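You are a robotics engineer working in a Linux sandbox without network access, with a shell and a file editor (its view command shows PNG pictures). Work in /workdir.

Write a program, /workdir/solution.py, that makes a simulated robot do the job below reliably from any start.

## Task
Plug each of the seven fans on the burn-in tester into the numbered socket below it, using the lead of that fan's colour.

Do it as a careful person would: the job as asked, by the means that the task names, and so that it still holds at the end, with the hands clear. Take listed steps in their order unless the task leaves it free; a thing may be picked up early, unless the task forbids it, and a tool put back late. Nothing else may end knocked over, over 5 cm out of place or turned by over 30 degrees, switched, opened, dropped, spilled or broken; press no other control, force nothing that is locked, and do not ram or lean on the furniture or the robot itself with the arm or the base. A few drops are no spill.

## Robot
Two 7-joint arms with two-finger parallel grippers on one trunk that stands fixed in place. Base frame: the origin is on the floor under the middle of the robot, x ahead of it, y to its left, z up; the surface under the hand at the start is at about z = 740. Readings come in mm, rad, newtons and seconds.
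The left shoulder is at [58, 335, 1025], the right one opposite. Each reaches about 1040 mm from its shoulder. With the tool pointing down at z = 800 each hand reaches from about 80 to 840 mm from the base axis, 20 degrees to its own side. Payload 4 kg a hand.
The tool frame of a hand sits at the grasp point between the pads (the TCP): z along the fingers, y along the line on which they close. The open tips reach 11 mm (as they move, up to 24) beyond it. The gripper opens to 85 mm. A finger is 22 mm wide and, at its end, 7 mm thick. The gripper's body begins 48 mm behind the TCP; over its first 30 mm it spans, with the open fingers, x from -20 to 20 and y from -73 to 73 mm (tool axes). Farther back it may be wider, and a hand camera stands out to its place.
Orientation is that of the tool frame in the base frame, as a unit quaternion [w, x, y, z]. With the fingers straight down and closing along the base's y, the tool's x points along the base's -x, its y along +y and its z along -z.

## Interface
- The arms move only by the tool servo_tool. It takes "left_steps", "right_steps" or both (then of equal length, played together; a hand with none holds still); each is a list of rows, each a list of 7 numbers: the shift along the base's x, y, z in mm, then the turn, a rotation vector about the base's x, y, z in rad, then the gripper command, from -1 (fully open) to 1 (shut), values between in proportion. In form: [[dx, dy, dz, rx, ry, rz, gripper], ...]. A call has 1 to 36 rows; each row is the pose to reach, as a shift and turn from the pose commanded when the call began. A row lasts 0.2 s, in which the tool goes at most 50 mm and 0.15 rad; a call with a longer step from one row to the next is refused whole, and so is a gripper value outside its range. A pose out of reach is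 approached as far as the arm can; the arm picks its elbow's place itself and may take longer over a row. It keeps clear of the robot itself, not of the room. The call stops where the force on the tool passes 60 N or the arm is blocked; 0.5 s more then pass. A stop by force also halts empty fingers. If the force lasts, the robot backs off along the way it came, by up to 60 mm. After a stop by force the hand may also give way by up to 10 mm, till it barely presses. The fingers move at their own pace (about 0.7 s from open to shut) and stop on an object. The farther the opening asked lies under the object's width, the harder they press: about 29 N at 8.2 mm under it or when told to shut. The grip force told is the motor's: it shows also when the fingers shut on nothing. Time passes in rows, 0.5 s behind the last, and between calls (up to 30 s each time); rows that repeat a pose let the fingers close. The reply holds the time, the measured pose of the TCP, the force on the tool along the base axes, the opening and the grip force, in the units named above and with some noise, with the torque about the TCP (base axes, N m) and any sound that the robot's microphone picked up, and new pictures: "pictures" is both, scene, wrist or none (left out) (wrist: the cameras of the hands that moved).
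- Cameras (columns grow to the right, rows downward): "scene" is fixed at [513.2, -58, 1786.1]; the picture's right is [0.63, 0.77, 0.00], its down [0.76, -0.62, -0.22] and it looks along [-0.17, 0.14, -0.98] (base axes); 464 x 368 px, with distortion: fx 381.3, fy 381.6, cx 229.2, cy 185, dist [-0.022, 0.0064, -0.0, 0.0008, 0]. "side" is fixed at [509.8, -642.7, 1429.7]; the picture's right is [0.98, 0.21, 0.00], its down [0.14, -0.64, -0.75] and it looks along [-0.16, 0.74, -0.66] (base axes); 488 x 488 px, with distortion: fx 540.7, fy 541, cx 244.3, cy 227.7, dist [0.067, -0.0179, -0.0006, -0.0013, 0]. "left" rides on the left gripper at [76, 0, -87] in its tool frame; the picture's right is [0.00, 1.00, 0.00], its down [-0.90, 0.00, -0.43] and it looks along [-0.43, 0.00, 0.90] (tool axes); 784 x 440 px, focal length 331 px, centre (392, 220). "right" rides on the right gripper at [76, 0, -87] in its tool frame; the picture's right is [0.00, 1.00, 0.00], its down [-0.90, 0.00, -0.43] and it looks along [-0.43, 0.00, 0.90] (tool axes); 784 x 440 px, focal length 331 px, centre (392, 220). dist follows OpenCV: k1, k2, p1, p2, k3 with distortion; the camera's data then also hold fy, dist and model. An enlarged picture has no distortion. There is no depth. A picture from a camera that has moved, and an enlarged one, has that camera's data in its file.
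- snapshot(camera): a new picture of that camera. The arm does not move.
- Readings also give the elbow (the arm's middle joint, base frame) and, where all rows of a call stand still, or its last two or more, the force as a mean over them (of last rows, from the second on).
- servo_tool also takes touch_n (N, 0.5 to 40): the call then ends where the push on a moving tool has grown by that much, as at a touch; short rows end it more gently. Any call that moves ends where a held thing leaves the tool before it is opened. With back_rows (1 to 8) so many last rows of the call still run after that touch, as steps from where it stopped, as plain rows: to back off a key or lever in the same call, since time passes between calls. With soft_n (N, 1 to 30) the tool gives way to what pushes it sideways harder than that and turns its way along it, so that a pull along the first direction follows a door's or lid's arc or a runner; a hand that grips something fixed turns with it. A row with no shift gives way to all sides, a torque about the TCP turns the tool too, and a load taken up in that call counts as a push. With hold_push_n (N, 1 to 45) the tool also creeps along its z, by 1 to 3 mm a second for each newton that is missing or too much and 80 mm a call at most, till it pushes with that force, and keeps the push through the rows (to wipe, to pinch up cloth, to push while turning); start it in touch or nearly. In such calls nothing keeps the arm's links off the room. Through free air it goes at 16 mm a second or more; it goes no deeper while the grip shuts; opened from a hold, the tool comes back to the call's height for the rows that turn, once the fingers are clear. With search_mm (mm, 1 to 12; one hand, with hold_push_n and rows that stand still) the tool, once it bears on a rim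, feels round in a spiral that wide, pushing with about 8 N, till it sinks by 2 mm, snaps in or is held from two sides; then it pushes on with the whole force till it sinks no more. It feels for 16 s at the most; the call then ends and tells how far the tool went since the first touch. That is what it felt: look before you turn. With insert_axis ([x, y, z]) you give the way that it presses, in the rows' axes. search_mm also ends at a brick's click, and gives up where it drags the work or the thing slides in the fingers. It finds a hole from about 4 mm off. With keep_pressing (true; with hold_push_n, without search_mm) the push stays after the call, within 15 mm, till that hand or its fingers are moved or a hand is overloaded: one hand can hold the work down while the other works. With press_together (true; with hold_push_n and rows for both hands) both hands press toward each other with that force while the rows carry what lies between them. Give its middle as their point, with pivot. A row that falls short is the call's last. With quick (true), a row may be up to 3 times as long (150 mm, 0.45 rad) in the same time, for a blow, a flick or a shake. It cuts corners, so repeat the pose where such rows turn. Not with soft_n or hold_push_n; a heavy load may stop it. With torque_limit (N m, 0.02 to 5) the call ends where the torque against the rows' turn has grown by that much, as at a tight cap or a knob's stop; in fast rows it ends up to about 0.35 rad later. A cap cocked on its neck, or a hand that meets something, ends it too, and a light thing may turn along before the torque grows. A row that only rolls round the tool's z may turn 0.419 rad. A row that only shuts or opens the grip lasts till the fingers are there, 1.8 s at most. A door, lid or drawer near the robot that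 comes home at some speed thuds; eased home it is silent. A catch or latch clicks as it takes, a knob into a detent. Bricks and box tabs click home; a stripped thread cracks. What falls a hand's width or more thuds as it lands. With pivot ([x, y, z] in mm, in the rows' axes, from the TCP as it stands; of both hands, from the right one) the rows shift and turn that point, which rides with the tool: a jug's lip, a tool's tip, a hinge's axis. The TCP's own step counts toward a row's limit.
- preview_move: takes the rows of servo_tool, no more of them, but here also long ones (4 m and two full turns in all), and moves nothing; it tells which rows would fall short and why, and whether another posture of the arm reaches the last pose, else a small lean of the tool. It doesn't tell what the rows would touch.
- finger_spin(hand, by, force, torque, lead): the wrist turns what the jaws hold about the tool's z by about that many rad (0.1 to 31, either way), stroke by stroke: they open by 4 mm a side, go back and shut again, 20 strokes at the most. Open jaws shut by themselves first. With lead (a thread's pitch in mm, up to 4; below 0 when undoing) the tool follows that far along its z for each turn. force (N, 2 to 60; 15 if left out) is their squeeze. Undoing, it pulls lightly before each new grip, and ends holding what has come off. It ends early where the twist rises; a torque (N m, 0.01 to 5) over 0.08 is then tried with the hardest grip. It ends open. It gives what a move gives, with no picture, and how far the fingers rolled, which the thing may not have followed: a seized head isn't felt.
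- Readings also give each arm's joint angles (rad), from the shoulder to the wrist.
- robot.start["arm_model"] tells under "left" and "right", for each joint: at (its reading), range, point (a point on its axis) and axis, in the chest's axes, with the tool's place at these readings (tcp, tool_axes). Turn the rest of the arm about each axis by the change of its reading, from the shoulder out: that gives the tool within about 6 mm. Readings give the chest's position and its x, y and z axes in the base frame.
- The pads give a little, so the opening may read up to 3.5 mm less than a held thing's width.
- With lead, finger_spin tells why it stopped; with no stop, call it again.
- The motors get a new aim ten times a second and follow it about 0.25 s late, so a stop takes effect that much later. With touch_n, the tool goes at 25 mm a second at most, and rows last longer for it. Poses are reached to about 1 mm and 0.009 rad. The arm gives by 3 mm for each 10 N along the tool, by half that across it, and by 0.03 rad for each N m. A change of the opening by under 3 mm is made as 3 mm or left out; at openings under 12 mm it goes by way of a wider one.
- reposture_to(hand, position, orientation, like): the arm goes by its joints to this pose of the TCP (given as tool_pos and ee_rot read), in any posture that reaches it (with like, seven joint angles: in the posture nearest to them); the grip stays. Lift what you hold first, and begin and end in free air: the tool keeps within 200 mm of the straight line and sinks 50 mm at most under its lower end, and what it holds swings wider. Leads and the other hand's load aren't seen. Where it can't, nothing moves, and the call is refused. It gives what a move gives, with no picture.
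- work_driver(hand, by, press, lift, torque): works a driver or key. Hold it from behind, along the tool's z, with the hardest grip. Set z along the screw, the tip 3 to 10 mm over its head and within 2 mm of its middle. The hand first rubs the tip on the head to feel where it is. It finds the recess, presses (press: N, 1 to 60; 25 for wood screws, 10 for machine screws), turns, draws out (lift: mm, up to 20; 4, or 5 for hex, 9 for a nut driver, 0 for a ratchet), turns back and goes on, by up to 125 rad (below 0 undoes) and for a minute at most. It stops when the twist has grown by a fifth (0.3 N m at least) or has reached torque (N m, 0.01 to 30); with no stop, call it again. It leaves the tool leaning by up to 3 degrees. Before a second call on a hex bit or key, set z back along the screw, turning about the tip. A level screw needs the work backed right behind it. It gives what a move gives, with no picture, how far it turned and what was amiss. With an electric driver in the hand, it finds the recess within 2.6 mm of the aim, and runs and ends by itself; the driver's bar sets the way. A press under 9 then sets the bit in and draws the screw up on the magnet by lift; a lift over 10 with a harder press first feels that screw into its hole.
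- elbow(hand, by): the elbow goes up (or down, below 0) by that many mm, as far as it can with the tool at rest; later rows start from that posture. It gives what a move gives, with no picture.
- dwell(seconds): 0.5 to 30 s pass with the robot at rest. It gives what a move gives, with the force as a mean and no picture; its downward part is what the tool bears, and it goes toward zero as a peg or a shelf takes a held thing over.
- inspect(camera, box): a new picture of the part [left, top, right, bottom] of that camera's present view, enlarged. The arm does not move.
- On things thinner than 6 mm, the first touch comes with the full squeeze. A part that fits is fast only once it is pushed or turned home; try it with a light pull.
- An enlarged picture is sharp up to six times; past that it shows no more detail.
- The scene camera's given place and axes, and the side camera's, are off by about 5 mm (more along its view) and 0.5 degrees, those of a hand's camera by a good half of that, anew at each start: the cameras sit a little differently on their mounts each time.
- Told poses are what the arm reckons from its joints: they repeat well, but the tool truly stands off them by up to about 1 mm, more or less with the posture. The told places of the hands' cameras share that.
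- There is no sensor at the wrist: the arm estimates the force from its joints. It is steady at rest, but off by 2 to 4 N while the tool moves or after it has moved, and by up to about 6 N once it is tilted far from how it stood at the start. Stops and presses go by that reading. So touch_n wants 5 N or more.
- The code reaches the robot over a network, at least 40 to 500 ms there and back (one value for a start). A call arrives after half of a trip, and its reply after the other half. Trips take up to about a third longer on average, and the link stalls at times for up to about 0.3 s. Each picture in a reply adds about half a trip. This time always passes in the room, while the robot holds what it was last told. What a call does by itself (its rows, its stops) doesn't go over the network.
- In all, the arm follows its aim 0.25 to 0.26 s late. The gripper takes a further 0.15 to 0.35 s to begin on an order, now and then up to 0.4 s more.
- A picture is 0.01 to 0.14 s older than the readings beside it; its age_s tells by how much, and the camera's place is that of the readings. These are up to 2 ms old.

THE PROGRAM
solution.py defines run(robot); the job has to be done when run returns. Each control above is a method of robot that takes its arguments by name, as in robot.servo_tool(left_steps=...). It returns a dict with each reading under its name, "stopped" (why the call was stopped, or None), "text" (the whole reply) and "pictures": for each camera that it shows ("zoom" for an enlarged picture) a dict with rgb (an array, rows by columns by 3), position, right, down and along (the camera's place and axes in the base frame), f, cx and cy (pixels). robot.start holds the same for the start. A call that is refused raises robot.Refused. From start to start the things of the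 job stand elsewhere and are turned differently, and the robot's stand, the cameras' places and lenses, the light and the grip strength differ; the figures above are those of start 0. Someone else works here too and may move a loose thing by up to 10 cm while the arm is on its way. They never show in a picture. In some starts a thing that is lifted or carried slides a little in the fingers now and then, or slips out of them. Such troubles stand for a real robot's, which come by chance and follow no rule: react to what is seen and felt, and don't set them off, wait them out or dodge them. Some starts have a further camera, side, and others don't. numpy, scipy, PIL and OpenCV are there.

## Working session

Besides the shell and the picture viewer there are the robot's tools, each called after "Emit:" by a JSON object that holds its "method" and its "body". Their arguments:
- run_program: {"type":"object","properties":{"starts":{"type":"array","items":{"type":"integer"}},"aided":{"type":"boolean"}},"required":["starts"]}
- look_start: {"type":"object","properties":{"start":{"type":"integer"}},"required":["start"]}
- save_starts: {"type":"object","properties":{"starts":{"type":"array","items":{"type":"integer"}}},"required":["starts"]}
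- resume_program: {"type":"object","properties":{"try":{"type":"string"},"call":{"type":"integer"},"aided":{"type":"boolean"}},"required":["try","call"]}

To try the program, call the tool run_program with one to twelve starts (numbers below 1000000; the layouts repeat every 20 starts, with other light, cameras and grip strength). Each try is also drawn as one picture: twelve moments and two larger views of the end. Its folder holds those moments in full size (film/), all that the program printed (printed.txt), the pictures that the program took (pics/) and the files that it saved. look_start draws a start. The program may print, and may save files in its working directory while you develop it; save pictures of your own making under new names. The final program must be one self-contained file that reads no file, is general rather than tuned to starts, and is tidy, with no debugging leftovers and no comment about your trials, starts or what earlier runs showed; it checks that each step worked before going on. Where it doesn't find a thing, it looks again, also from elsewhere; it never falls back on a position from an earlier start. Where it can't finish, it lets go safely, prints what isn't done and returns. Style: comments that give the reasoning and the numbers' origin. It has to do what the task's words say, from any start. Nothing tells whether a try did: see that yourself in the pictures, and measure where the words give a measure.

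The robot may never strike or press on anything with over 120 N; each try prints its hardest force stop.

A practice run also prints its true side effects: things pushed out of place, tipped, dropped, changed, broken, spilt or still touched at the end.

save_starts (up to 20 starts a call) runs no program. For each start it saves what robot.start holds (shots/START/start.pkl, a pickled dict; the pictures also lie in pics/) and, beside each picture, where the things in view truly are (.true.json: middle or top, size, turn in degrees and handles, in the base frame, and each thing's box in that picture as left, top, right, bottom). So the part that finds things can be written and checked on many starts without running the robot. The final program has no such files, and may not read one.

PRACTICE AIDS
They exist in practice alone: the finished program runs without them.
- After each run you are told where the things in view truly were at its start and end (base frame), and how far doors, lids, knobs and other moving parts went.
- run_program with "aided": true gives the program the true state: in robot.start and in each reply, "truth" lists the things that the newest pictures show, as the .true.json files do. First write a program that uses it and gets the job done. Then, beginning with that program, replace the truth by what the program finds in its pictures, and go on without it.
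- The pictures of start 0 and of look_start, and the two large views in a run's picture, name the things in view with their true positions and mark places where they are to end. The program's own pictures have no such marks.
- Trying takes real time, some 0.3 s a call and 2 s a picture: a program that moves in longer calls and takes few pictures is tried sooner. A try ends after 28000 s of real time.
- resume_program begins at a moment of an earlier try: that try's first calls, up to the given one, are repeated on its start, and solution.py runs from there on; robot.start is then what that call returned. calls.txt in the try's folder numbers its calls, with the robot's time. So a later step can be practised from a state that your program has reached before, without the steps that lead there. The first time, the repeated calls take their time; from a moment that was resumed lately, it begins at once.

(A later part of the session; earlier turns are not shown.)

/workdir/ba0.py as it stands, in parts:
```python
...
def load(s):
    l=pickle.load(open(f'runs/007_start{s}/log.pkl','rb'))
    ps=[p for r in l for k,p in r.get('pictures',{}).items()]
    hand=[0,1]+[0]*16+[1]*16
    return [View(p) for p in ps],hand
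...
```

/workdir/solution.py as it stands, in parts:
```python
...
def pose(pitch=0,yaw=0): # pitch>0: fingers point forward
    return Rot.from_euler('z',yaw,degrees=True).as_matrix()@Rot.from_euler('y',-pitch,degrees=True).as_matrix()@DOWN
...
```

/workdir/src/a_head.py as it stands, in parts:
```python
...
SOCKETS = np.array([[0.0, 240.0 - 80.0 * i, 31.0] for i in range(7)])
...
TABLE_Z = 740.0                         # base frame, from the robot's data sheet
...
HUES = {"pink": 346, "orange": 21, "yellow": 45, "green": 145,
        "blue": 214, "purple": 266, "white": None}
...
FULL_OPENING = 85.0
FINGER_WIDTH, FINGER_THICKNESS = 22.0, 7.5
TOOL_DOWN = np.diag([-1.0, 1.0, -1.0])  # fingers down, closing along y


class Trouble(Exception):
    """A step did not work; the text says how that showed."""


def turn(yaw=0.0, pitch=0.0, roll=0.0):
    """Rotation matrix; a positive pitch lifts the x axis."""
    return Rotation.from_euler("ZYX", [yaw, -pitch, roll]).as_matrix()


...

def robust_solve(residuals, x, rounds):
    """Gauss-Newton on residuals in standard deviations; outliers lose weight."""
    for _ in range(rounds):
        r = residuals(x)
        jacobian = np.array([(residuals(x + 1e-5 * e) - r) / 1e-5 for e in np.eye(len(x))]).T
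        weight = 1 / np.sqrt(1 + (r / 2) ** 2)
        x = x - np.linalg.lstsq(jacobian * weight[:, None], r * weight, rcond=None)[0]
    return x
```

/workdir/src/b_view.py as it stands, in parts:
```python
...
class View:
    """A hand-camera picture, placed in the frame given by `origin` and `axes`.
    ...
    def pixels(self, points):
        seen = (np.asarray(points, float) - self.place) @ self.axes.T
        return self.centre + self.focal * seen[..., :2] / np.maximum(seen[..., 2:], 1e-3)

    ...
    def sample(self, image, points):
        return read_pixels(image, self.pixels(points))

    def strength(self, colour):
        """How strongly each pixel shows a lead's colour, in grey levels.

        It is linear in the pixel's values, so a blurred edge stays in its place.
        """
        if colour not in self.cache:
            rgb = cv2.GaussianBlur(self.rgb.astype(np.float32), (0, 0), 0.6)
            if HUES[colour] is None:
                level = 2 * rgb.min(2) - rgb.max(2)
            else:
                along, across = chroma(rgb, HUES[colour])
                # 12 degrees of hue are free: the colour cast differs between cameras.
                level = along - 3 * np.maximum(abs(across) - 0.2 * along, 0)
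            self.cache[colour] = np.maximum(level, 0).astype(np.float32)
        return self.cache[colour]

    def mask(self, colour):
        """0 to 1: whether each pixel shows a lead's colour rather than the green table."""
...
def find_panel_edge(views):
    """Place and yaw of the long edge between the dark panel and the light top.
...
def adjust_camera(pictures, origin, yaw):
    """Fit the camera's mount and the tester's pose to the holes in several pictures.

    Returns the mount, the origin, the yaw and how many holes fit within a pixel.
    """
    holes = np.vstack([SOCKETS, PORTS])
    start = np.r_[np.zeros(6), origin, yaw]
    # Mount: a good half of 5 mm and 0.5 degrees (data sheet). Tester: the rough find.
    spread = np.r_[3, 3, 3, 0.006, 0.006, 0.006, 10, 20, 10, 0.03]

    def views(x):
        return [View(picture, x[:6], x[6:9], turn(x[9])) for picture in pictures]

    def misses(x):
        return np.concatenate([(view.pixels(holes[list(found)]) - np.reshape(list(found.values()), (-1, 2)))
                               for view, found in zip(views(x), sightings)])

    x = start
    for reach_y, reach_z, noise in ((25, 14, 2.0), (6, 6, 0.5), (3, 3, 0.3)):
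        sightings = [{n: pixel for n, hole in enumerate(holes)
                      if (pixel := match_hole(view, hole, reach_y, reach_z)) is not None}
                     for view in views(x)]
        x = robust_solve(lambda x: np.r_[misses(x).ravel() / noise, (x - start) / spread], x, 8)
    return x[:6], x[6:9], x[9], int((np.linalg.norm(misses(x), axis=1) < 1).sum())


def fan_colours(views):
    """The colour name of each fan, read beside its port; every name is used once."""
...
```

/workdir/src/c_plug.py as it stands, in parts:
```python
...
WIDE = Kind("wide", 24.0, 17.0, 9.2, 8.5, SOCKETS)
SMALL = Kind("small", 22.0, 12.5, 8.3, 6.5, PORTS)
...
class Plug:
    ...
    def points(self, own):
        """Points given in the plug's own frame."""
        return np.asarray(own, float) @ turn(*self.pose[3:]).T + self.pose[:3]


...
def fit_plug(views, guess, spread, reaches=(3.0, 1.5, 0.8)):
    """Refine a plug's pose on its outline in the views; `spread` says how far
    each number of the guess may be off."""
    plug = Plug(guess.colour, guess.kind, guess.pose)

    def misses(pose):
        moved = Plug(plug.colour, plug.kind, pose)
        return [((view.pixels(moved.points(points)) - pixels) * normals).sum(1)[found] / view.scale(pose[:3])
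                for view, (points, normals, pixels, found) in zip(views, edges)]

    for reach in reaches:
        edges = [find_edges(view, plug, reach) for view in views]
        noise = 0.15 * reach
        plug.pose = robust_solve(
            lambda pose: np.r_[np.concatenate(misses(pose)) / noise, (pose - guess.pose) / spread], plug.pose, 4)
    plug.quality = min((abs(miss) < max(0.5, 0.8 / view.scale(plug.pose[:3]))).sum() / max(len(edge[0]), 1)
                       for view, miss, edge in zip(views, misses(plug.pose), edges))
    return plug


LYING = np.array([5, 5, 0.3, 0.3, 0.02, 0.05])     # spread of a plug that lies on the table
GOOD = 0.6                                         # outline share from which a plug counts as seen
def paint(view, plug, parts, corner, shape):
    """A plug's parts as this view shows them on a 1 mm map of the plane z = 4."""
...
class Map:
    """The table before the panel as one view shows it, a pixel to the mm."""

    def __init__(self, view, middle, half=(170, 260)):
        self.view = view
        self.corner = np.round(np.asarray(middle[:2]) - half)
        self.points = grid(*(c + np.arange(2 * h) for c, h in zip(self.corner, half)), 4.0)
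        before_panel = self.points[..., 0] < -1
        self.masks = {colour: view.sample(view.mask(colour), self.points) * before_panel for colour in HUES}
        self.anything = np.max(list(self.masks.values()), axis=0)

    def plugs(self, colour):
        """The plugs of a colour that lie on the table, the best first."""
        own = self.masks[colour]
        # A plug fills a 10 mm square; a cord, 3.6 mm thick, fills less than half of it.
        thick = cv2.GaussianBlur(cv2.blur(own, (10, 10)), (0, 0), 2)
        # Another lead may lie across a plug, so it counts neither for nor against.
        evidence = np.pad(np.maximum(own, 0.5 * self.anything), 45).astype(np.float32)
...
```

View /workdir/v/all_scene.png

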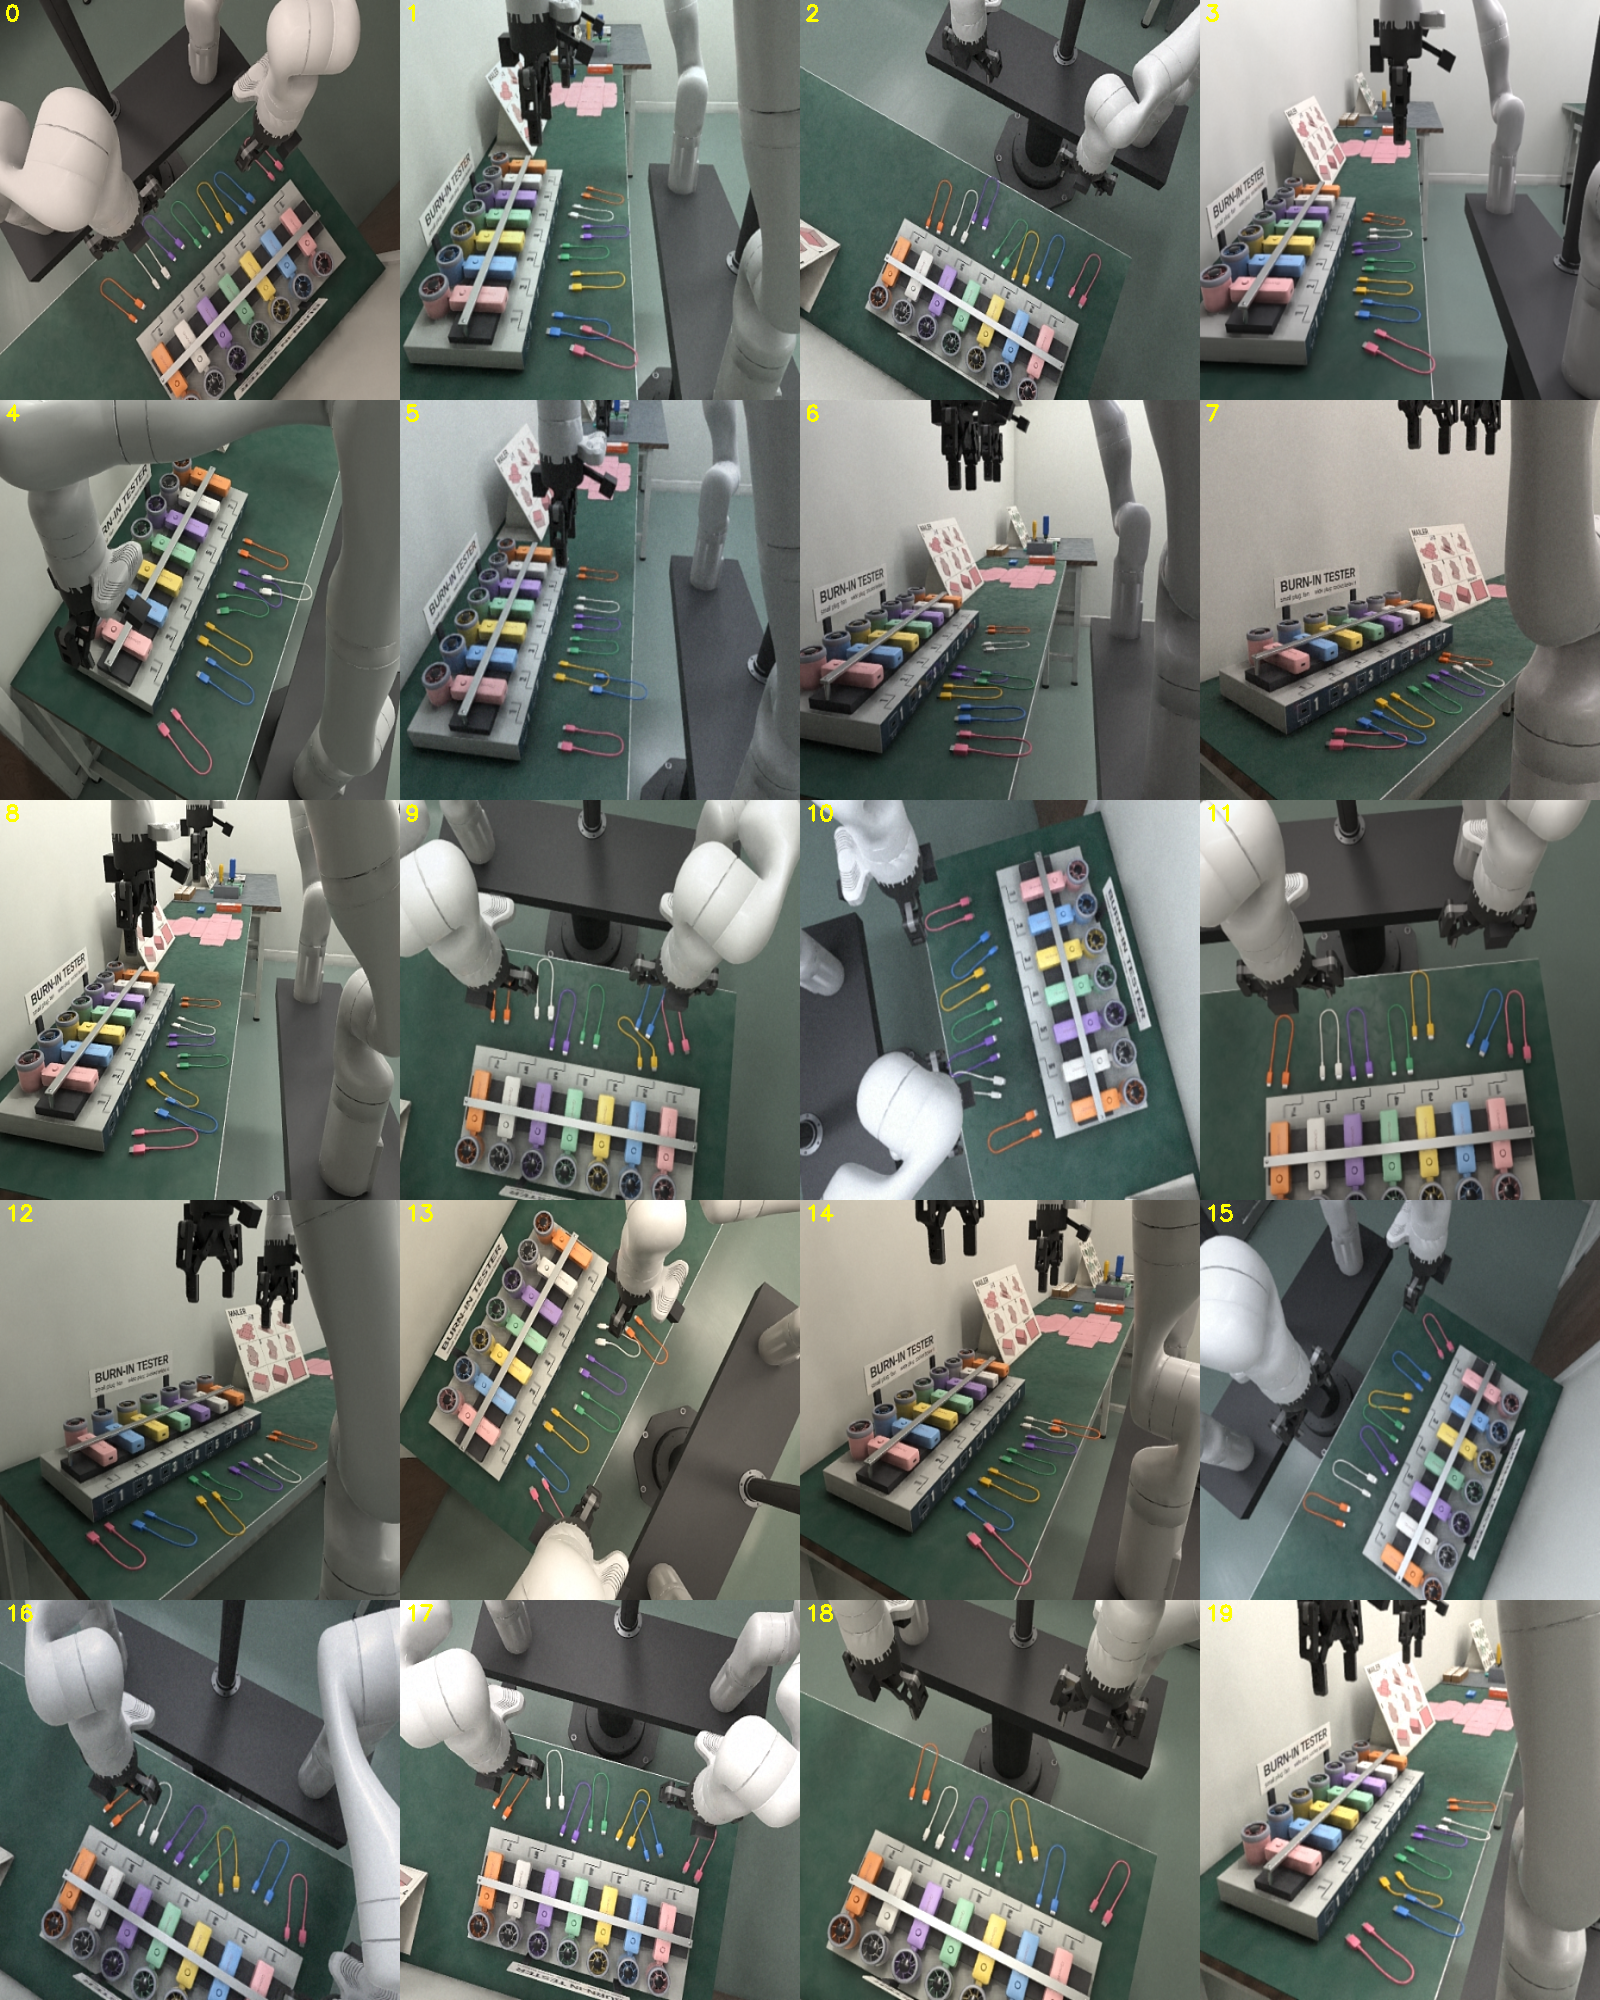

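```bash
cd /workdir && python - <<'E'
import re
a=open('src/a_head.py').read()
old=a[a.index('def robust_solve'):]
new='''def robust_solve(misses, x, prior, spread, rounds):
    """Gauss-Newton from x on misses given in standard deviations; outliers lose
    weight. The result is also held to `prior`, within about `spread`."""
    for _ in range(rounds):
        r = misses(x)
        jacobian = np.array([(misses(x + 1e-5 * e) - r) / 1e-5 for e in np.eye(len(x))])
        weighted = jacobian / (1 + (r / 2) ** 2)
        x = x - np.linalg.solve(weighted @ jacobian.T + np.diag(spread ** -2.0),
                                weighted @ r + (x - prior) / spread ** 2)
    return x


'''
open('src/a_head.py','w').write(a.replace(old,new))
b=open('src/b_view.py').read()
b=b.replace("x = robust_solve(lambda x: np.r_[misses(x).ravel() / noise, (x - start) / spread], x, 8)","x = robust_solve(lambda x: misses(x).ravel() / noise, x, start, spread, 8)")
b=b.replace("level = along - 3 * np.maximum(abs(across) - 0.2 * along, 0)","level = along - 5 * np.maximum(abs(across) - 0.2 * along, 0)")
open('src/b_view.py','w').write(b)
c=open('src/c_plug.py').read()
c=c.replace("""        plug.pose = robust_solve(
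            lambda pose: np.r_[np.concatenate(misses(pose)) / noise, (pose - guess.pose) / spread], plug.pose, 4)""","""        plug.pose = robust_solve(lambda pose: np.concatenate(misses(pose)) / noise,
                                 plug.pose, guess.pose, spread, 4)""")
open('src/c_plug.py','w').write(c)
E
python t_det.py 2>&1 | cut -c1-130
```

```text
0 (array([484.46,  52.57, 740.  ]), np.float64(-0.008726646259971648)) 0.8723256587982178
[ 1.8   2.99  3.39 -0.4   0.06 -0.16] [485.64  49.21 740.25] -0.2849213076735126 24 1.0129027366638184
    pink wide 1.0 [-52.99 295.46   5.39] [ 8. -0.  2.] wide plug [ 1.38 -1.04  1.64] 1
    pink small 1.0 [-47.04 255.92   4.73] [ 7. -0.  0.] small plug [ 2.14 -0.73  0.99] 0
    yellow wide 1.0 [-50.14  77.34   4.98] [-3.  0.  2.] wide plug [ 0.14 -1.21  1.23] -1
    yellow small 1.0 [-50.59  37.05   4.17] [-3. -1. -5.] small plug [ 0.49 -1.44  0.43] -1
    green wide 0.99 [-69.68  -3.61   4.66] [ 6.  5. 25.] wide plug [ 0.2  -2.03  0.94] 0
    green small 0.92 [-64.41 -44.02   3.95] [ 4.  3. 37.] small plug [ 0.27 -3.54  0.16] -2
    blue small 0.99 [-37.77 125.77   5.08] [12.  1.  0.] small plug [ 0.77 -0.98  1.32] 0
    blue wide 0.96 [-47.29 164.75   5.7 ] [11.  2. -0.] wide plug [ 0.42 -0.76  1.96] -1
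    purple wide 1.0 [-99.69 -87.16   4.54] [13.  1.  1.] wide plug [-0.24 -1.4   0.79] 0
    purple small 1.0 [ -89.6  -126.01    4.04] [14.  1.  4.] small plug [-0.32 -1.53  0.28] 1
1.0671753883361816
[ 1.15  1.02 -7.61  0.28 -0.01  0.22] [483.59  51.5  739.71] 0.08841445466918563 22 0.9030046463012695
    orange small 0.99 [ -47.49 -310.48    5.19] [ 20.  -0. -12.]
    orange wide 0.97 [ -61.94 -273.38    5.6 ] [20. -0. -4.]
    yellow wide 1.0 [-50.13  78.     5.52] [-2. -1. 10.] wide plug [-2.41  1.42  1.22] 0
    yellow small 0.84 [-50.92  37.92   5.11] [-4.  2. -1.] small plug [-2.14  1.39  0.8 ] -2
    green wide 1.0 [-69.82  -1.12   4.67] [ 7. -1. -0.] wide plug [-1.98  2.3   0.38] 1
    green small 0.99 [-64.6  -40.84   3.94] [ 7. -2.  3.] small plug [-1.69  1.47 -0.32] 1
    purple wide 0.99 [-100.14  -85.91    5.41] [13. -1. -0.] wide plug [-2.18  1.5   1.12] 0
    purple small 0.99 [ -90.03 -124.94    4.82] [13. -1. -4.] small plug [-1.97  1.25  0.54] 0
    white wide 0.85 [ -70.9  -164.97    5.01] [ 3. -2. -3.]
    white small 0.85 [ -67.75 -205.51    4.33] [ 3.  1. -4.]
1.1801443099975586
['pink', 'blue', 'yellow', 'green', 'purple', 'white', 'orange']
2 None 0.758934497833252
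[ 0.41 -0.39 -2.92  0.07 -0.21 -0.02] [635.09  49.22 740.21] -0.012216967957432427 29 0.9795262813568115
    pink wide 1.0 [-63.74 278.11   5.35] [-8. -2.  5.] wide plug [-0.34 -0.69  1.55] 2
    pink small 1.0 [-69.45 238.22   5.17] [-9. -1.  0.] small plug [-0.05 -0.43  1.39] 1
    yellow wide 1.0 [-33.    93.34   5.44] [ 3.  1. -1.] wide plug [-0.64 -1.42  1.66] 0
    yellow small 1.0 [-29.49  53.11   4.43] [ 3.  0. -3.] small plug [-0.13 -1.7   0.64] 0
    green wide 0.99 [-44.7   14.73   3.69] [-17.  -3.  -7.] wide plug [ 0.64 -2.11 -0.1 ] -2
    green small 0.78 [-54.43 -24.26   3.55] [-16.  -2.  14.] small plug [-0.07 -1.82 -0.21] -1
    blue small 0.97 [-61.89 126.09   4.96] [-2.  0.  6.] small plug [-0.52 -0.66  1.17] 0
    blue wide 0.88 [-61.58 166.06   5.78] [-3.  0.  2.] wide plug [-0.2  -0.72  1.99] -1
    purple wide 1.0 [-110.68  -89.64    4.42] [ 3. -0.  1.] wide plug [-0.36 -2.38  0.64] -1
    purple small 1.0 [-107.09 -129.56    4.  ] [4. 0. 0.] small plug [ 0.23 -2.38  0.21] 0
    white wide 1.0 [ -48.28 -134.76    5.25] [-2. -2. -6.]
1.1653308868408203
[ 0.58  2.25 -1.51  0.11 -0.52 -0.16] [633.99  50.46 740.86] 0.14543579717518768 24 0.8513815402984619
    orange small 1.0 [ -28.84 -259.14    4.56] [ 8.  0. -2.]
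    orange wide 0.99 [ -35.49 -219.87    4.73] [9. 1. 1.]
    yellow wide 1.0 [-33.03  93.94   5.4 ] [ 4. -1.  6.] wide plug [-2.03  0.33  2.26] 1
    yellow small 1.0 [-29.94  53.84   5.14] [2. 1. 8.] small plug [-1.83  0.19  1.99] -1
    green wide 1.0 [-45.18  16.88   4.61] [-15.  -1.   3.] wide plug [-0.98  1.16  1.46] 0
    green small 1.0 [-54.74 -21.99   4.03] [-15.  -0.  -5.] small plug [-1.42  1.52  0.89] 0
    purple wide 1.0 [-110.86  -87.76    4.8 ] [ 4. -2.  4.] wide plug [-1.39  0.43  1.65] 0
    purple small 1.0 [-107.32 -128.04    4.57] [ 3. -1. -3.] small plug [-0.74  0.1   1.44] -1
    white wide 1.0 [ -48.78 -134.12    5.65] [-1.  2. -4.]
    white small 0.96 [ -47.85 -174.4     4.3 ] [-0. -0.  2.]
0.9884634017944336
['pink', 'blue', 'yellow', 'green', 'purple', 'white', 'orange']
4 (array([436., 100., 740.]), np.float64(0.0)) 0.728008508682251
[ 1.01  0.19  3.15 -0.09 -0.34  0.18] [435.61  99.53 740.22] -0.02419876685619228 26 0.9349346160888672
    pink wide 1.0 [-34.9  296.78   4.97] [-18.  -2.   3.] wide plug [0.07 0.24 1.18] 1
    pink small 1.0 [-47.25 258.53   4.47] [-18.  -2.   2.] small plug [0.76 0.31 0.72] 1
    yellow wide 1.0 [-38.87  85.48   5.18] [-3.  1.  3.] wide plug [0.03 0.01 1.4 ] 0
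    yellow small 1.0 [-39.9   45.23   4.29] [-3. -1. -1.] small plug [ 0.98 -1.17  0.52] 0
    green wide 1.0 [-58.22  -6.36   4.45] [30.  1.  5.] wide plug [ 0.6  -1.68  0.67] 0
    green small 1.0 [-37.03 -40.26   4.17] [30. -0.  4.] small plug [ 0.92 -1.09  0.39] 0
    blue small 0.99 [-77.55 120.92   4.92] [-5.  1.  2.] small plug [ 0.37 -0.45  1.13] 0
    blue wide 0.95 [-75.03 161.01   5.13] [-5. -1.  8.] wide plug [-0.1  -0.45  1.34] 0
    purple wide 1.0 [-72.67 -87.14   4.25] [6. 1. 3.] wide plug [ 0.15 -1.55  0.47] 1
    purple small 1.0 [ -67.79 -127.02    3.73] [7. 1. 6.] small plug [ 1.02 -1.55 -0.07] 2
    white wide 0.88 [-145.86 -102.91    4.75] [17. -0. -8.]
    white wide 0.65 [-130.35 -139.03    4.63] [17.  1. 21.]
1.1268293857574463
[ 0.74  0.24 -3.73 -0.04  0.22 -0.04] [435.01  98.52 740.03] -0.048312097314173866 24 0.8637542724609375
    orange small 1.0 [ -45.41 -217.96    5.06] [3. 2. 1.]
    orange wide 0.99 [ -48.23 -178.01    5.59] [ 3.  2. -0.]
    yellow wide 0.95 [-38.95  85.29   5.54] [-2. -2.  9.] wide plug [-0.62 -1.17  1.56] 1
    yellow small 0.95 [-40.46  45.2    5.36] [-4.  1.  2.] small plug [-0.16 -2.19  1.37] -1
    green wide 1.0 [-58.3   -4.73   4.04] [31.  1. -3.] wide plug [-0.08 -1.04  0.07] 1
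    green small 1.0 [-37.31 -39.35   4.1 ] [31. -2.  1.] small plug [ 0.02 -1.19  0.16] 1
    purple small 1.0 [ -68.18 -125.86    4.16] [ 6. -1. -4.] small plug [-0.02 -1.35  0.2 ] 1
    purple wide 0.95 [-72.93 -85.83   4.69] [ 5. -1. -1.] wide plug [-0.75 -1.23  0.71] 0
    white small 0.89 [-134.53 -140.6     5.17] [15. -1.  4.]
    white wide 0.84 [-146.02 -102.14    5.55] [14.  0.  2.]
1.0663328170776367
['pink', 'blue', 'yellow', 'green', 'purple', 'white', 'orange']
9 (array([534., 104., 740.]), np.float64(0.0)) 0.7457678318023682
[ 1.74  1.71  0.89 -0.28  0.23  0.07] [535.32 100.09 739.94] 0.1765466015190939 27 0.9541451930999756
    pink small 1.0 [-79.82 205.54   4.78] [21.  1. -6.] small plug [-0.84  0.11  0.71] 0
    pink wide 0.99 [-91.06 244.5    5.79] [21.  0.  1.] wide plug [-1.27 -0.6   1.73] 0
    yellow wide 1.0 [-40.82 161.73   5.28] [9. 1. 1.] wide plug [-0.76 -0.27  1.23] 0
    yellow small 1.0 [-33.8  122.1    4.79] [9. 0. 7.] small plug [-0.61 -0.04  0.73] 0
    green small 1.0 [-65.98 -45.15   4.04] [-4. -1.  3.] small plug [-0.27 -1.22  0.  ] -1
    green wide 0.93 [-64.57  -5.84   4.28] [-3.  5. 19.] wide plug [ 0.02 -1.96  0.24] 0
    blue wide 1.0 [-110.19  141.55    5.89] [-18.  -2.   3.] wide plug [-1.08  0.22  0.82] 0
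    blue small 1.0 [-119.59  107.26    4.85] [-14.  -0.  -3.] small plug [-0.34  0.15  0.8 ] 0
    purple small 1.0 [ -38.31 -127.29    4.34] [-4. -1.  4.] small plug [ 0.65 -0.26  0.29] -1
    purple wide 0.99 [-36.68 -87.83   4.34] [-3.  1.  3.] wide plug [ 0.16 -0.87  0.28] 1
    white wide 0.88 [-108.01 -142.91    5.06] [ 7. -1. -5.]
1.112569808959961
[-0.51  1.83  1.81 -0.    0.33  0.12] [533.63  99.77 739.69] -0.1336518885203688 23 0.845714807510376
    orange small 1.0 [ -75.29 -305.08    4.54] [ 7. -0. -6.]
    orange wide 0.68 [ -81.6  -265.31    5.08] [-171.   -1.    5.]
    green wide 0.76 [-64.55  -4.39   5.54] [-5.  3. -2.] wide plug [-1.68 -0.49  1.24] -2
    green wide 0.75 [-66.79 -43.46   4.36] [ -4.   3. -31.] small plug [-2.01  0.45  0.06] -1
    blue small 0.93 [-119.67  108.32    4.51] [-14.   1.  13.] small plug [-1.51  1.55  0.18] 0
    purple wide 0.97 [-36.19 -86.48   3.78] [-3. -6. -3.] wide plug [-1.52  0.36 -0.56] 1
    purple small 0.95 [ -37.89 -126.68    3.62] [-3. -4. 14.] small plug [-1.31  0.21 -0.63] 0
    white wide 0.89 [-107.82 -142.71    5.23] [ 8. -1.  4.]
    white small 0.71 [-100.38 -182.48    4.14] [-172.    1.    1.]
0.9317009449005127
['pink', 'blue', 'yellow', 'green', 'purple', 'white', 'orange']
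```

```bash
cd /workdir && python - <<'E'
import pickle
l=pickle.load(open('runs/006_start0/log.pkl','rb'))
for r in l:
    if 'left_tool_pos' in r:
        print(r['time'],r['left_tool_pos'],r['left_force'],r['left_opening'],r['stopped'],[k for k in r if not k.startswith(('left','right','chest')) and k not in('time','text','stopped','pictures')])
r=[r for r in l if 'snap' in r['text']][0]
print(r['text']); print(r.keys())
z=[r for r in l if 'zoom' in r.get('pictures',{})][-1]['pictures']['zoom']; print({k:(v.shape if k=='rgb' else v) for k,v in z.items()})
E
```

```text
21.1 [452.1, 129.4, 792.7] [-0.3, 0.6, -1.2] 16.8 None []
22.4 [458.0, 129.7, 794.0] [-0.9, 1.2, -0.4] 16.8 None []
24.5 [461.8, 130.1, 792.5] [-0.9, 0.3, -2.0] 16.8 stopped in row 8 (left hand): the force on the tool changed by as much as was asked; the commanded pose now lies on the row's line, as far along as the tool got ['stopped in row 8 (left hand)']
25.8 [458.3, 129.7, 795.6] [-0.2, 0.4, -0.5] 16.8 None []
27.9 [461.9, 129.4, 794.7] [-0.9, 1.2, -0.9] 16.8 stopped in row 7 (left hand): the force on the tool changed by as much as was asked; the commanded pose now lies on the row's line, as far along as the tool got ['stopped in row 7 (left hand)']
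29.1 [458.5, 129.8, 794.6] [-0.2, 1.5, 0.1] 16.8 None []
31.1 [462.4, 129.0, 792.7] [-0.9, -0.7, -2.3] 16.8 stopped in row 7 (left hand): the force on the tool changed by as much as was asked; the commanded pose now lies on the row's line, as far along as the tool got ['stopped in row 7 (left hand)']
32.3 [458.5, 129.7, 794.9] [0.2, -0.2, -0.1] 16.8 None []
34.3 [462.3, 130.1, 792.9] [-0.1, -0.2, -3.0] 16.8 stopped in row 6 (left hand): the force on the tool changed by as much as was asked; the commanded pose now lies on the row's line, as far along as the tool got ['stopped in row 6 (left hand)']
35.5 [458.5, 129.7, 792.6] [0.7, 0.1, -0.9] 16.8 None []
37.8 [464.3, 129.3, 793.1] [-0.4, -0.6, -0.5] 16.8 stopped in row 8 (left hand): the force on the tool changed by as much as was asked; the commanded pose now lies on the row's line, as far along as the tool got ['stopped in row 8 (left hand)']
39.1 [457.7, 129.5, 790.2] [-0.5, 0.3, -0.8] 16.8 None []
41.3 [462.6, 129.8, 789.8] [-0.6, 0.4, -0.9] 16.8 stopped in row 8 (left hand): the force on the tool changed by as much as was asked; the commanded pose now lies on the row's line, as far along as the tool got ['stopped in row 8 (left hand)']
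42.6 [458.4, 129.1, 790.1] [0.1, 0.3, -0.4] 16.8 None []
44.9 [462.3, 129.4, 789.5] [-0.6, 0.3, 0.2] 16.8 stopped in row 8 (left hand): the force on the tool changed by as much as was asked; the commanded pose now lies on the row's line, as far along as the tool got ['stopped in row 8 (left hand)']
46.1 [458.3, 129.5, 789.6] [0.3, -0.2, 0.5] 16.8 None []
48.3 [462.5, 129.6, 788.9] [-0.7, -0.3, 0.1] 16.8 stopped in row 7 (left hand): the force on the tool changed by as much as was asked; the commanded pose now lies on the row's line, as far along as the tool got ['stopped in row 7 (left hand)']
49.5 [458.3, 130.3, 792.5] [-0.2, -0.7, 0.3] 16.8 None []
51.4 [462.1, 130.7, 792.9] [-0.8, -0.9, -0.2] 16.8 stopped in row 6 (left hand): the force on the tool changed by as much as was asked; the commanded pose now lies on the row's line, as far along as the tool got ['stopped in row 6 (left hand)']
52.6 [458.5, 131.1, 791.8] [-0.2, -0.3, -0.1] 16.8 None []
54.9 [463.2, 130.5, 791.6] [-0.4, 0.2, 1.0] 16.8 stopped in row 8 (left hand): the force on the tool changed by as much as was asked; the commanded pose now lies on the row's line, as far along as the tool got ['stopped in row 8 (left hand)']
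56.1 [458.3, 131.9, 791.9] [0.5, -0.2, 0.0] 16.8 None []
58.4 [462.2, 131.7, 791.1] [-0.1, 0.1, -0.1] 16.8 stopped in row 8 (left hand): the force on the tool changed by as much as was asked; the commanded pose now lies on the row's line, as far along as the tool got ['stopped in row 8 (left hand)']
59.6 [458.4, 128.3, 792.5] [0.5, 1.1, -0.2] 16.8 None []
61.6 [462.6, 128.4, 792.8] [-0.2, 1.0, 0.9] 16.8 stopped in row 6 (left hand): the force on the tool changed by as much as was asked; the commanded pose now lies on the row's line, as far along as the tool got ['stopped in row 6 (left hand)']
63.0 [458.6, 128.6, 791.5] [0.1, -0.3, 0.2] 16.8 None []
65.2 [462.9, 128.5, 791.3] [-0.1, -0.1, -0.1] 16.8 stopped in row 8 (left hand): the force on the tool changed by as much as was asked; the commanded pose now lies on the row's line, as far along as the tool got ['stopped in row 8 (left hand)']
66.4 [458.5, 127.8, 791.9] [0.7, -0.2, -0.4] 16.8 None []
68.5 [462.1, 126.9, 791.5] [-0.4, 0.1, -1.0] 16.8 stopped in row 7 (left hand): the force on the tool changed by as much as was asked; the commanded pose now lies on the row's line, as far along as the tool got ['stopped in row 7 (left hand)']
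69.8 [458.1, 130.3, 793.1] [0.0, 0.7, 0.1] 16.8 None []
71.8 [462.9, 130.0, 792.8] [-2.9, 1.1, 0.8] 16.8 None []
73.1 [463.5, 130.0, 793.1] [-3.8, 1.3, 0.8] 16.8 None []
74.3 [463.9, 130.0, 793.2] [-5.1, 0.8, 1.3] 16.8 None []
75.6 [464.2, 130.0, 792.8] [-5.4, 0.9, 1.4] 16.8 None []
76.8 [464.7, 129.9, 792.9] [-7.6, 1.1, 2.4] 16.8 None []
78.1 [464.8, 129.7, 792.9] [-8.8, 1.5, 4.4] 16.8 None []
79.5 [465.7, 129.5, 793.0] [-9.0, 1.4, 2.7] 16.8 None []
80.8 [466.0, 129.4, 792.9] [-10.6, 1.8, 4.8] 16.8 None []
82.0 [466.1, 129.5, 792.9] [-11.9, 1.0, 5.2] 16.8 None []
83.3 [466.2, 129.4, 793.1] [-12.7, 1.8, 5.4] 16.8 None []
84.5 [466.7, 129.4, 793.1] [-14.3, 1.3, 6.1] 16.8 None []
85.8 [466.7, 129.4, 793.1] [-14.9, 1.3, 6.1] 16.8 None []
87.0 [467.0, 129.5, 793.3] [-16.8, 1.4, 6.6] 16.8 None []
88.3 [467.3, 129.4, 793.3] [-18.2, 2.4, 7.2] 16.8 None []
89.5 [467.5, 129.5, 793.3] [-19.4, 1.6, 7.3] 16.8 None []
90.8 [471.3, 129.6, 792.8] [-14.6, 2.0, 4.1] 16.8 None ['heard']
92.0 [471.3, 129.6, 792.8] [-14.6, 2.1, 3.9] 16.8 None []
93.3 [471.4, 129.6, 792.8] [-17.0, 2.2, 4.6] 16.8 None []
94.5 [471.5, 129.6, 792.8] [-19.5, 2.5, 5.3] 16.8 None []
95.8 [471.3, 129.6, 792.7] [-12.1, 1.6, 2.9] 16.8 None []
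98.7 [471.2, 129.6, 792.7] [-0.2, 1.3, -0.4] 27.9 None []
100.2 [478.0, 130.7, 852.8] [0.2, -0.1, -0.2] 27.9 None []
time: 90.8
left_tool_pos: [471.3, 129.6, 792.8]
left_ee_rot: [-0.005, 0.001, 1.0, -0.001]
left_force: [-14.6, 2.0, 4.1]
left_mean force: [-16.26, 2.14, 5.17]
left_wrist_torque: [-0.05, 0.24, -0.35]
left_opening: 16.8
left_grasp_force: 28.9
left_joint angles: [-0.012, 0.836, -0.738, 1.772, 0.726, 0.838, 2.068]
left_elbow: [369.1, 341.0, 1309.8]
right_tool_pos: [447.9, -92.4, 866.1]
right_ee_rot: [0.202, -0.638, 0.715, 0.2]
right_force: [1.9, 0.6, -1.2]
right_mean force: [1.97, 0.59, -1.09]
right_wrist_torque: [0.05, 0.35, 0.17]
right_opening: 85.3
right_grasp_force: 0.1
right_joint angles: [-0.309, 1.916, -2.353, 2.016, 1.623, 1.834, 3.06]
right_elbow: [434.1, -465.8, 887.1]
left joints allow a turn about the tool's z of: [1.222, -6.283]
chest position: [-0.4, -0.1, 1024.7]
chest axes: [[1.0, 0.0, 0.0004], [0.0, 1.0, 0.0], [-0.0004, 0.0, 1.0]]
heard: snap
dict_keys(['stopped', 'text', 'time', 'left_tool_pos', 'left_ee_rot', 'left_force', 'left_mean force', 'left_wrist_torque', 'left_opening', 'left_grasp_force', 'left_joint angles', 'left_elbow', 'right_tool_pos', 'right_ee_rot', 'right_force', 'right_mean force', 'right_wrist_torque', 'right_opening', 'right_grasp_force', 'right_joint angles', 'right_elbow', "left joints allow a turn about the tool's z of", 'chest position', 'chest axes', 'heard', 'pictures'])Traceback (most recent call last):
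  File "<stdin>", line 8, in <module>
IndexError: list index out of range
```

```bash
cd /workdir && cat > src/d_arm.py <<'E'
# ---------------------------------------------------------------- the arms

class Arm:
    """One arm and its camera. Poses are in the tester's frame as this arm sees it
    (the base frame until the tester is found). The hand's axes are those of the
    tester when the fingers point down and close along y."""

    def __init__(self, robot, side):
        self.robot, self.side = robot, side
        self.reply = robot.start
        self.origin, self.axes = np.zeros(3), np.eye(3)
        self.mount = np.zeros(6)
        self.gap = FULL_OPENING     # the opening last asked for

    def reading(self, name):
        return np.array(self.reply[f"{self.side}_{name}"])

    @property
    def place(self):
        return (self.reading("tool_pos") - self.origin) @ self.axes

    @property
    def rotation(self):
        w, x, y, z = self.reading("ee_rot")
        return self.axes.T @ Rotation.from_quat([x, y, z, w]).as_matrix() @ TOOL_DOWN

    @property
    def force(self):
        return self.reading("force") @ self.axes

    def play(self, shifts, turns, pictures="none", **options):
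        """One call of servo_tool; returns whether it ran to its end."""
        grip = 1 - 2 * self.gap / FULL_OPENING
        rows = [[*map(float, self.axes @ shift), *map(float, self.axes @ spin), float(grip)]
                for shift, spin in zip(shifts, turns)]
        self.reply = self.robot.servo_tool(**{f"{self.side}_steps": rows}, pictures=pictures, **options)
        return not self.reply["stopped"]

    def shift(self, by, spin=np.zeros(3), step=40.0, rest=0, **options):
        """Go straight on from the commanded pose, then stand for `rest` rows."""
        count = int(max(np.linalg.norm(by) / step, np.linalg.norm(spin) / 0.12)) + 1
        shares = np.r_[np.arange(1, count + 1) / count, np.ones(rest)]
        return self.play(np.outer(shares, by), np.outer(shares, spin), **options)

    def move(self, place, rotation=None, **options):
        """Go straight to a pose; returns whether nothing stopped the hand."""
        spin = np.zeros(3) if rotation is None else Rotation.from_matrix(rotation @ self.rotation.T).as_rotvec()
        return self.shift(place - self.place, spin, **options)

    def reach(self, place, rotation=None, **options):
        """Go straight to a pose that has to be free."""
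        if not self.move(place, rotation, **options) or np.linalg.norm(self.place - place) > 6:
            raise Trouble(f"the {self.side} hand did not get to {np.round(place)}")

    def travel(self, place, rotation, height, **options):
        """Go to a pose by way of a level path at `height` or above."""
        if self.place[2] < height - 5:
            self.reach([*self.place[:2], height])
        if place[2] < height - 5:
            self.reach([*place[:2], height], rotation)
        self.reach(place, rotation, **options)

    def set_gap(self, gap):
        """Open or shut the fingers; returns the opening that they reach."""
        self.gap = gap
        self.shift(np.zeros(3), rest=2)
        return float(self.reading("opening"))

    def view(self, picture=None):
        """The last reply's picture, or the one given, as a View."""
        return View(picture or self.reply["pictures"][self.side], self.mount, self.origin, self.axes)

    def close_up(self, point, width, height):
        """An enlarged picture of `width` by `height` px round a point."""
        camera = self.place + self.rotation @ TOOL_DOWN @ CAMERA_PLACE
        x, y, z = CAMERA_AXES @ TOOL_DOWN @ self.rotation.T @ (point - camera)
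        half = np.array([width, height]) // 2
        middle = np.clip(CAMERA_CENTRE + CAMERA_FOCAL * np.array([x, y]) / z, half, 2 * CAMERA_CENTRE - half)
        box = [int(edge) for edge in (*(middle - half), *(middle + half))]
        return self.view(self.robot.inspect(camera=self.side, box=box)["pictures"]["zoom"])


E
python - <<'E'
a=open('/workdir/src/a_head.py').read()
a=a.replace('''TOOL_DOWN = np.diag([-1.0, 1.0, -1.0])  # fingers down, closing along y
''','''TOOL_DOWN = np.diag([-1.0, 1.0, -1.0])  # fingers down, closing along y
FINGER_REACH = 24.0                     # tips beyond the TCP when nearly shut

# The hand cameras in the tool frame, from their data sheet.
CAMERA_PLACE = np.array([76.0, 0.0, -87.0])
CAMERA_AXES = np.array([[0, 1, 0], [-0.90, 0, -0.43], [-0.43, 0, 0.90]])
CAMERA_FOCAL, CAMERA_CENTRE = 331.0, np.array([392, 220])
''')
open('/workdir/src/a_head.py','w').write(a)
E
cat > src/e_job.py <<'E'
# ----------------------------------------------------------------- the job

CLEAR = 150.0       # TCP height at which the fingers pass over the fans (97 high) and the cords


class Job:
    def __init__(self, robot):
        self.left, self.right = Arm(robot, "left"), Arm(robot, "right")
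        self.colours = None
        self.seated = set()
        self.seen = {}
        self.busy = None

    def park(self, arm):
        side = 1 if arm is self.left else -1
        place = (np.array([330, 400 * side, TABLE_Z + 300]) - arm.origin) @ arm.axes
        arm.travel(place, arm.axes.T, min(place[2], arm.place[2] + 150))

    def use(self, arm):
        if self.busy not in (None, arm):
            self.park(self.busy)
        self.busy = arm

    def survey(self):
        views = []
        for arm, y in ((self.left, 220), (self.right, -150)):
            arm.reach(np.array([400, y, TABLE_Z + 320]), turn(pitch=0.45), rest=2, pictures="wrist")
            views.append(arm.view())
        found = find_panel_edge(views)
        log('edge', found) #D
        if found is None:
            raise Trouble("the tester was not found")
        origin, yaw = found
        self.park(self.right)
        views = []
        for arm, side in ((self.left, 1), (self.right, -1)):
            self.use(arm)
            arm.origin, arm.axes = origin, turn(yaw)
            pictures = []
            for x, y, z, swing, pitch in ((-30, 160, 150, 0, 25), (-60, 120, 95, 20, 10), (-60, 120, 95, -20, 10),
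                                          (-60, 60, 65, 0, 20), (-10, 40, 130, 0, 0)):
                arm.reach(np.array([x, y * side, z]), turn(*np.radians([swing, pitch])), rest=2, pictures="wrist")
                pictures.append(arm.reply["pictures"][arm.side])
            arm.mount, origin, yaw, count = adjust_camera(pictures, origin, yaw)
            log('calib', arm.mount, origin, np.degrees(yaw), count) #D
            arm.origin, arm.axes = origin, turn(yaw)
            views += [arm.view(picture) for picture in pictures]
        self.colours = fan_colours(views)
        log(self.colours) #D

    def arm_for(self, number):
        y = (self.left.origin + self.left.axes @ SOCKETS[number])[1]
        return self.left if y > 40 else self.right

    def seated_plug(self, number, kind):
        return Plug(self.colours[number], kind, np.r_[kind.holes[number] - [kind.front + 1, 0, 0], 0, 0, 0])

    def locate(self, arm, number, kind):
        colour = self.colours[number]
        x, y = -60.0, kind.holes[number][1]
        for _ in range(2):
            arm.travel(np.array([min(x + 20, -20), y, CLEAR]), turn(), CLEAR, rest=1, pictures="wrist")
            table = Map(arm.view(), [x, y], [self.seated_plug(*task) for task in self.seated])
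            plugs = [plug for plug in table.plugs(colour) if plug.kind is kind]
            log('seen', [(p.quality, p.pose) for p in plugs]) #D
            if not plugs:
                raise Trouble("the plug was not seen")
            x0, y0 = x, y
            x, y = plugs[0].pose[:2]
            if abs(y - y0) < 50 and x > -130:
                break
        return plugs[0], table

    def pick(self, arm, number, kind):
        arm.gap = kind.width + 9
        plug, table = self.locate(arm, number, kind)
        back = [11.0 - kind.front + 1.5 if kind is SMALL else 0.5, 0, 0]
        rotation = turn(plug.pose[3])
        arm.travel(np.r_[(plug.pose[:3] - rotation @ back)[:2], 55], rotation, CLEAR, rest=1)
        view = arm.close_up(plug.pose[:3], 160, 130)
        plug = fit_plug([view], plug, LYING)
        log('hover', plug.quality, plug.pose); sketch(view, plug, 'hover') #D
        if plug.quality < GOOD:
            raise Trouble("the plug was not where it had been seen")
        rotation = turn(plug.pose[3])
        place = (plug.pose[:3] - rotation @ back)[:2]
        arm.reach(np.r_[place, 40], rotation)
        free = arm.move(np.r_[place, FINGER_REACH + 1.5], rotation, touch_n=7, step=3)
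        log('down', free, arm.place, arm.force) #D
        opening = arm.set_gap(0)
        log('shut', opening, arm.place, arm.force) #D
        if abs(opening - kind.width) > 1.5:
            raise Trouble(f"the fingers shut to {opening} mm")
        return np.array([back[0], 0, kind.height / 2 - arm.place[2]])

    def insert(self, arm, number, kind, held):
        hole = kind.holes[number]
        ahead = np.array([kind.front + kind.tip, 0, 0])
        before = hole - ahead - held - [10, 0, 0]
        arm.reach(np.r_[min(arm.place[0], -35), arm.place[1], before[2] + 3], step=15)
        arm.reach(before, turn(), step=15)
        arm.reach(before, turn(), rest=1)
        guess = Plug(self.colours[number], kind, np.r_[arm.place + arm.rotation @ held, Rotation.from_matrix(arm.rotation).as_euler("ZYX") * [1, -1, 1]])
        view = arm.close_up(guess.pose[:3] + [8, 0, 0], 130, 150)
        plug = fit_plug([view], guess, np.array([3, 1, 3, 0.02, 0.1, 0.02]))
        log('held', plug.quality, plug.pose - guess.pose, 'tip', plug.points(ahead) - hole); sketch(view, plug, 'held') #D
        keep('held', picture=view.picture, mount=arm.mount, origin=arm.origin, axes=arm.axes, guess=guess.pose, kind=kind.name, colour=guess.colour, number=number, place=arm.place, rotation=arm.rotation) #D
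        start = before + [8, hole[1] - plug.points(ahead)[1] + arm.place[1] - before[1], 0]
        arm.reach(start)
        start = arm.place
        log('start', start - before) #D
        sent = 0
        for by in (6, 3, 3, 3, 3, 3):
            arm.shift(np.array([by, 0, 0]), step=2)
            sent += by
            log('push', sent, arm.place - start, arm.force, arm.reply.get('heard')) #D
            if arm.reply.get("heard") or arm.force[0] < -28:
                break
        snap = bool(arm.reply.get("heard"))
        arm.shift(np.array([arm.place[0] - start[0] - sent, 0, 0]), step=3)
        log('rest', arm.place - start, arm.force, 'true held', self.seated_plug(number, kind).pose[:3] - arm.place - held) #D
        keep('seated', snap=snap, place=arm.place, rotation=arm.rotation) #D
        if not snap:
            raise Trouble("no snap")
        arm.set_gap(kind.width + 9)
        self.seated.add((number, kind))

    def run(self):
        self.survey()
        for kind, numbers in ((WIDE, range(6, -1, -1)), (SMALL, range(7))):
            for number in numbers:
                arm = self.arm_for(number)
                log('=====', self.colours[number], kind.name, arm.side, arm.reply['time']) #D
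                try:
                    self.use(arm)
                    self.insert(arm, number, kind, self.pick(arm, number, kind))
                except Trouble as trouble:
                    print(self.colours[number], kind.name, trouble)
                    if arm.gap == 0 and arm.place[2] > 35:
                        arm.move(np.r_[-50, arm.place[1:]])
                        arm.move(np.r_[arm.place[:2], 28], touch_n=7)
                    arm.set_gap(kind.width + 9)
        self.park(self.busy)


def run(robot):
    Job(robot).run()
E
cat > src/z_dev.py <<'E'


import pickle
np.set_printoptions(precision=2, suppress=True, linewidth=200)
_kept = []
_count = [0]
def log(*a):
    print(*[round(float(x), 2) if isinstance(x, (float, np.floating)) else x for x in a], file=open('trace.txt', 'a'))
def keep(tag, **k):
    _kept.append((tag, k))
    with open('kept.pkl', 'ab') as f: pickle.dump((tag, k), f)
def sketch(view, plugs, tag):
    im = np.ascontiguousarray(view.rgb[..., ::-1])
    for p in (plugs if isinstance(plugs, list) else [plugs]):
        for part in (p.kind.body, p.kind.sleeve, p.kind.metal):
            cv2.polylines(im, [(cv2.convexHull(view.pixels(p.points(part)).astype(np.float32)) * 16).astype(np.int32)], True, (0, 0, 255), 1, cv2.LINE_AA, 4)
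    _count[0] += 1
    cv2.imwrite(f's{_count[0]:03d}_{tag}.jpg', im); log(f'   -> s{_count[0]:03d}')
E
cat > build.py <<'E'
import sys,re,glob
final=len(sys.argv)>1 and sys.argv[1]=='final'
parts=sorted(glob.glob('/workdir/src/[a-y]_*.py'))
t=''.join(open(p).read() for p in parts)
if final: t=''.join(l for l in t.splitlines(True) if not l.rstrip().endswith('#D'))
else: t+=open('/workdir/src/z_dev.py').read()
open('/workdir/solution.py','w').write(t); compile(t,'solution.py','exec'); print(len(t.splitlines()),'lines')
E
python - <<'E'
c=open('/workdir/src/c_plug.py').read()
c=c.replace('''    def __init__(self, view, middle, half=(170, 260)):''','''    def __init__(self, view, middle, seated=(), half=(170, 260)):''')
c=c.replace('''        self.masks = {colour: view.sample(view.mask(colour), self.points) * before_panel for colour in HUES}
        self.anything = np.max(list(self.masks.values()), axis=0)
''','''        self.masks = {colour: view.sample(view.mask(colour), self.points) * before_panel for colour in HUES}
        self.anything = np.max(list(self.masks.values()), axis=0)
        for plug in seated:
            self.masks[plug.colour][self.silhouette(plug, 2)] = 0

    def silhouette(self, plug, margin):
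        image = paint(self.view, plug, (plug.kind.body, plug.kind.sleeve), self.corner, self.anything.shape)
        return cv2.dilate(image, np.ones((2 * margin + 1,) * 2, np.uint8)) > 0
''')
c=c.replace("LYING = np.array([5, 5, 0.3, 0.3, 0.02, 0.05])","LYING = np.array([5, 5, 0.1, 0.3, 0.01, 0.01])")
open('/workdir/src/c_plug.py','w').write(c)
E
python build.py
```

```text
691 lines
```

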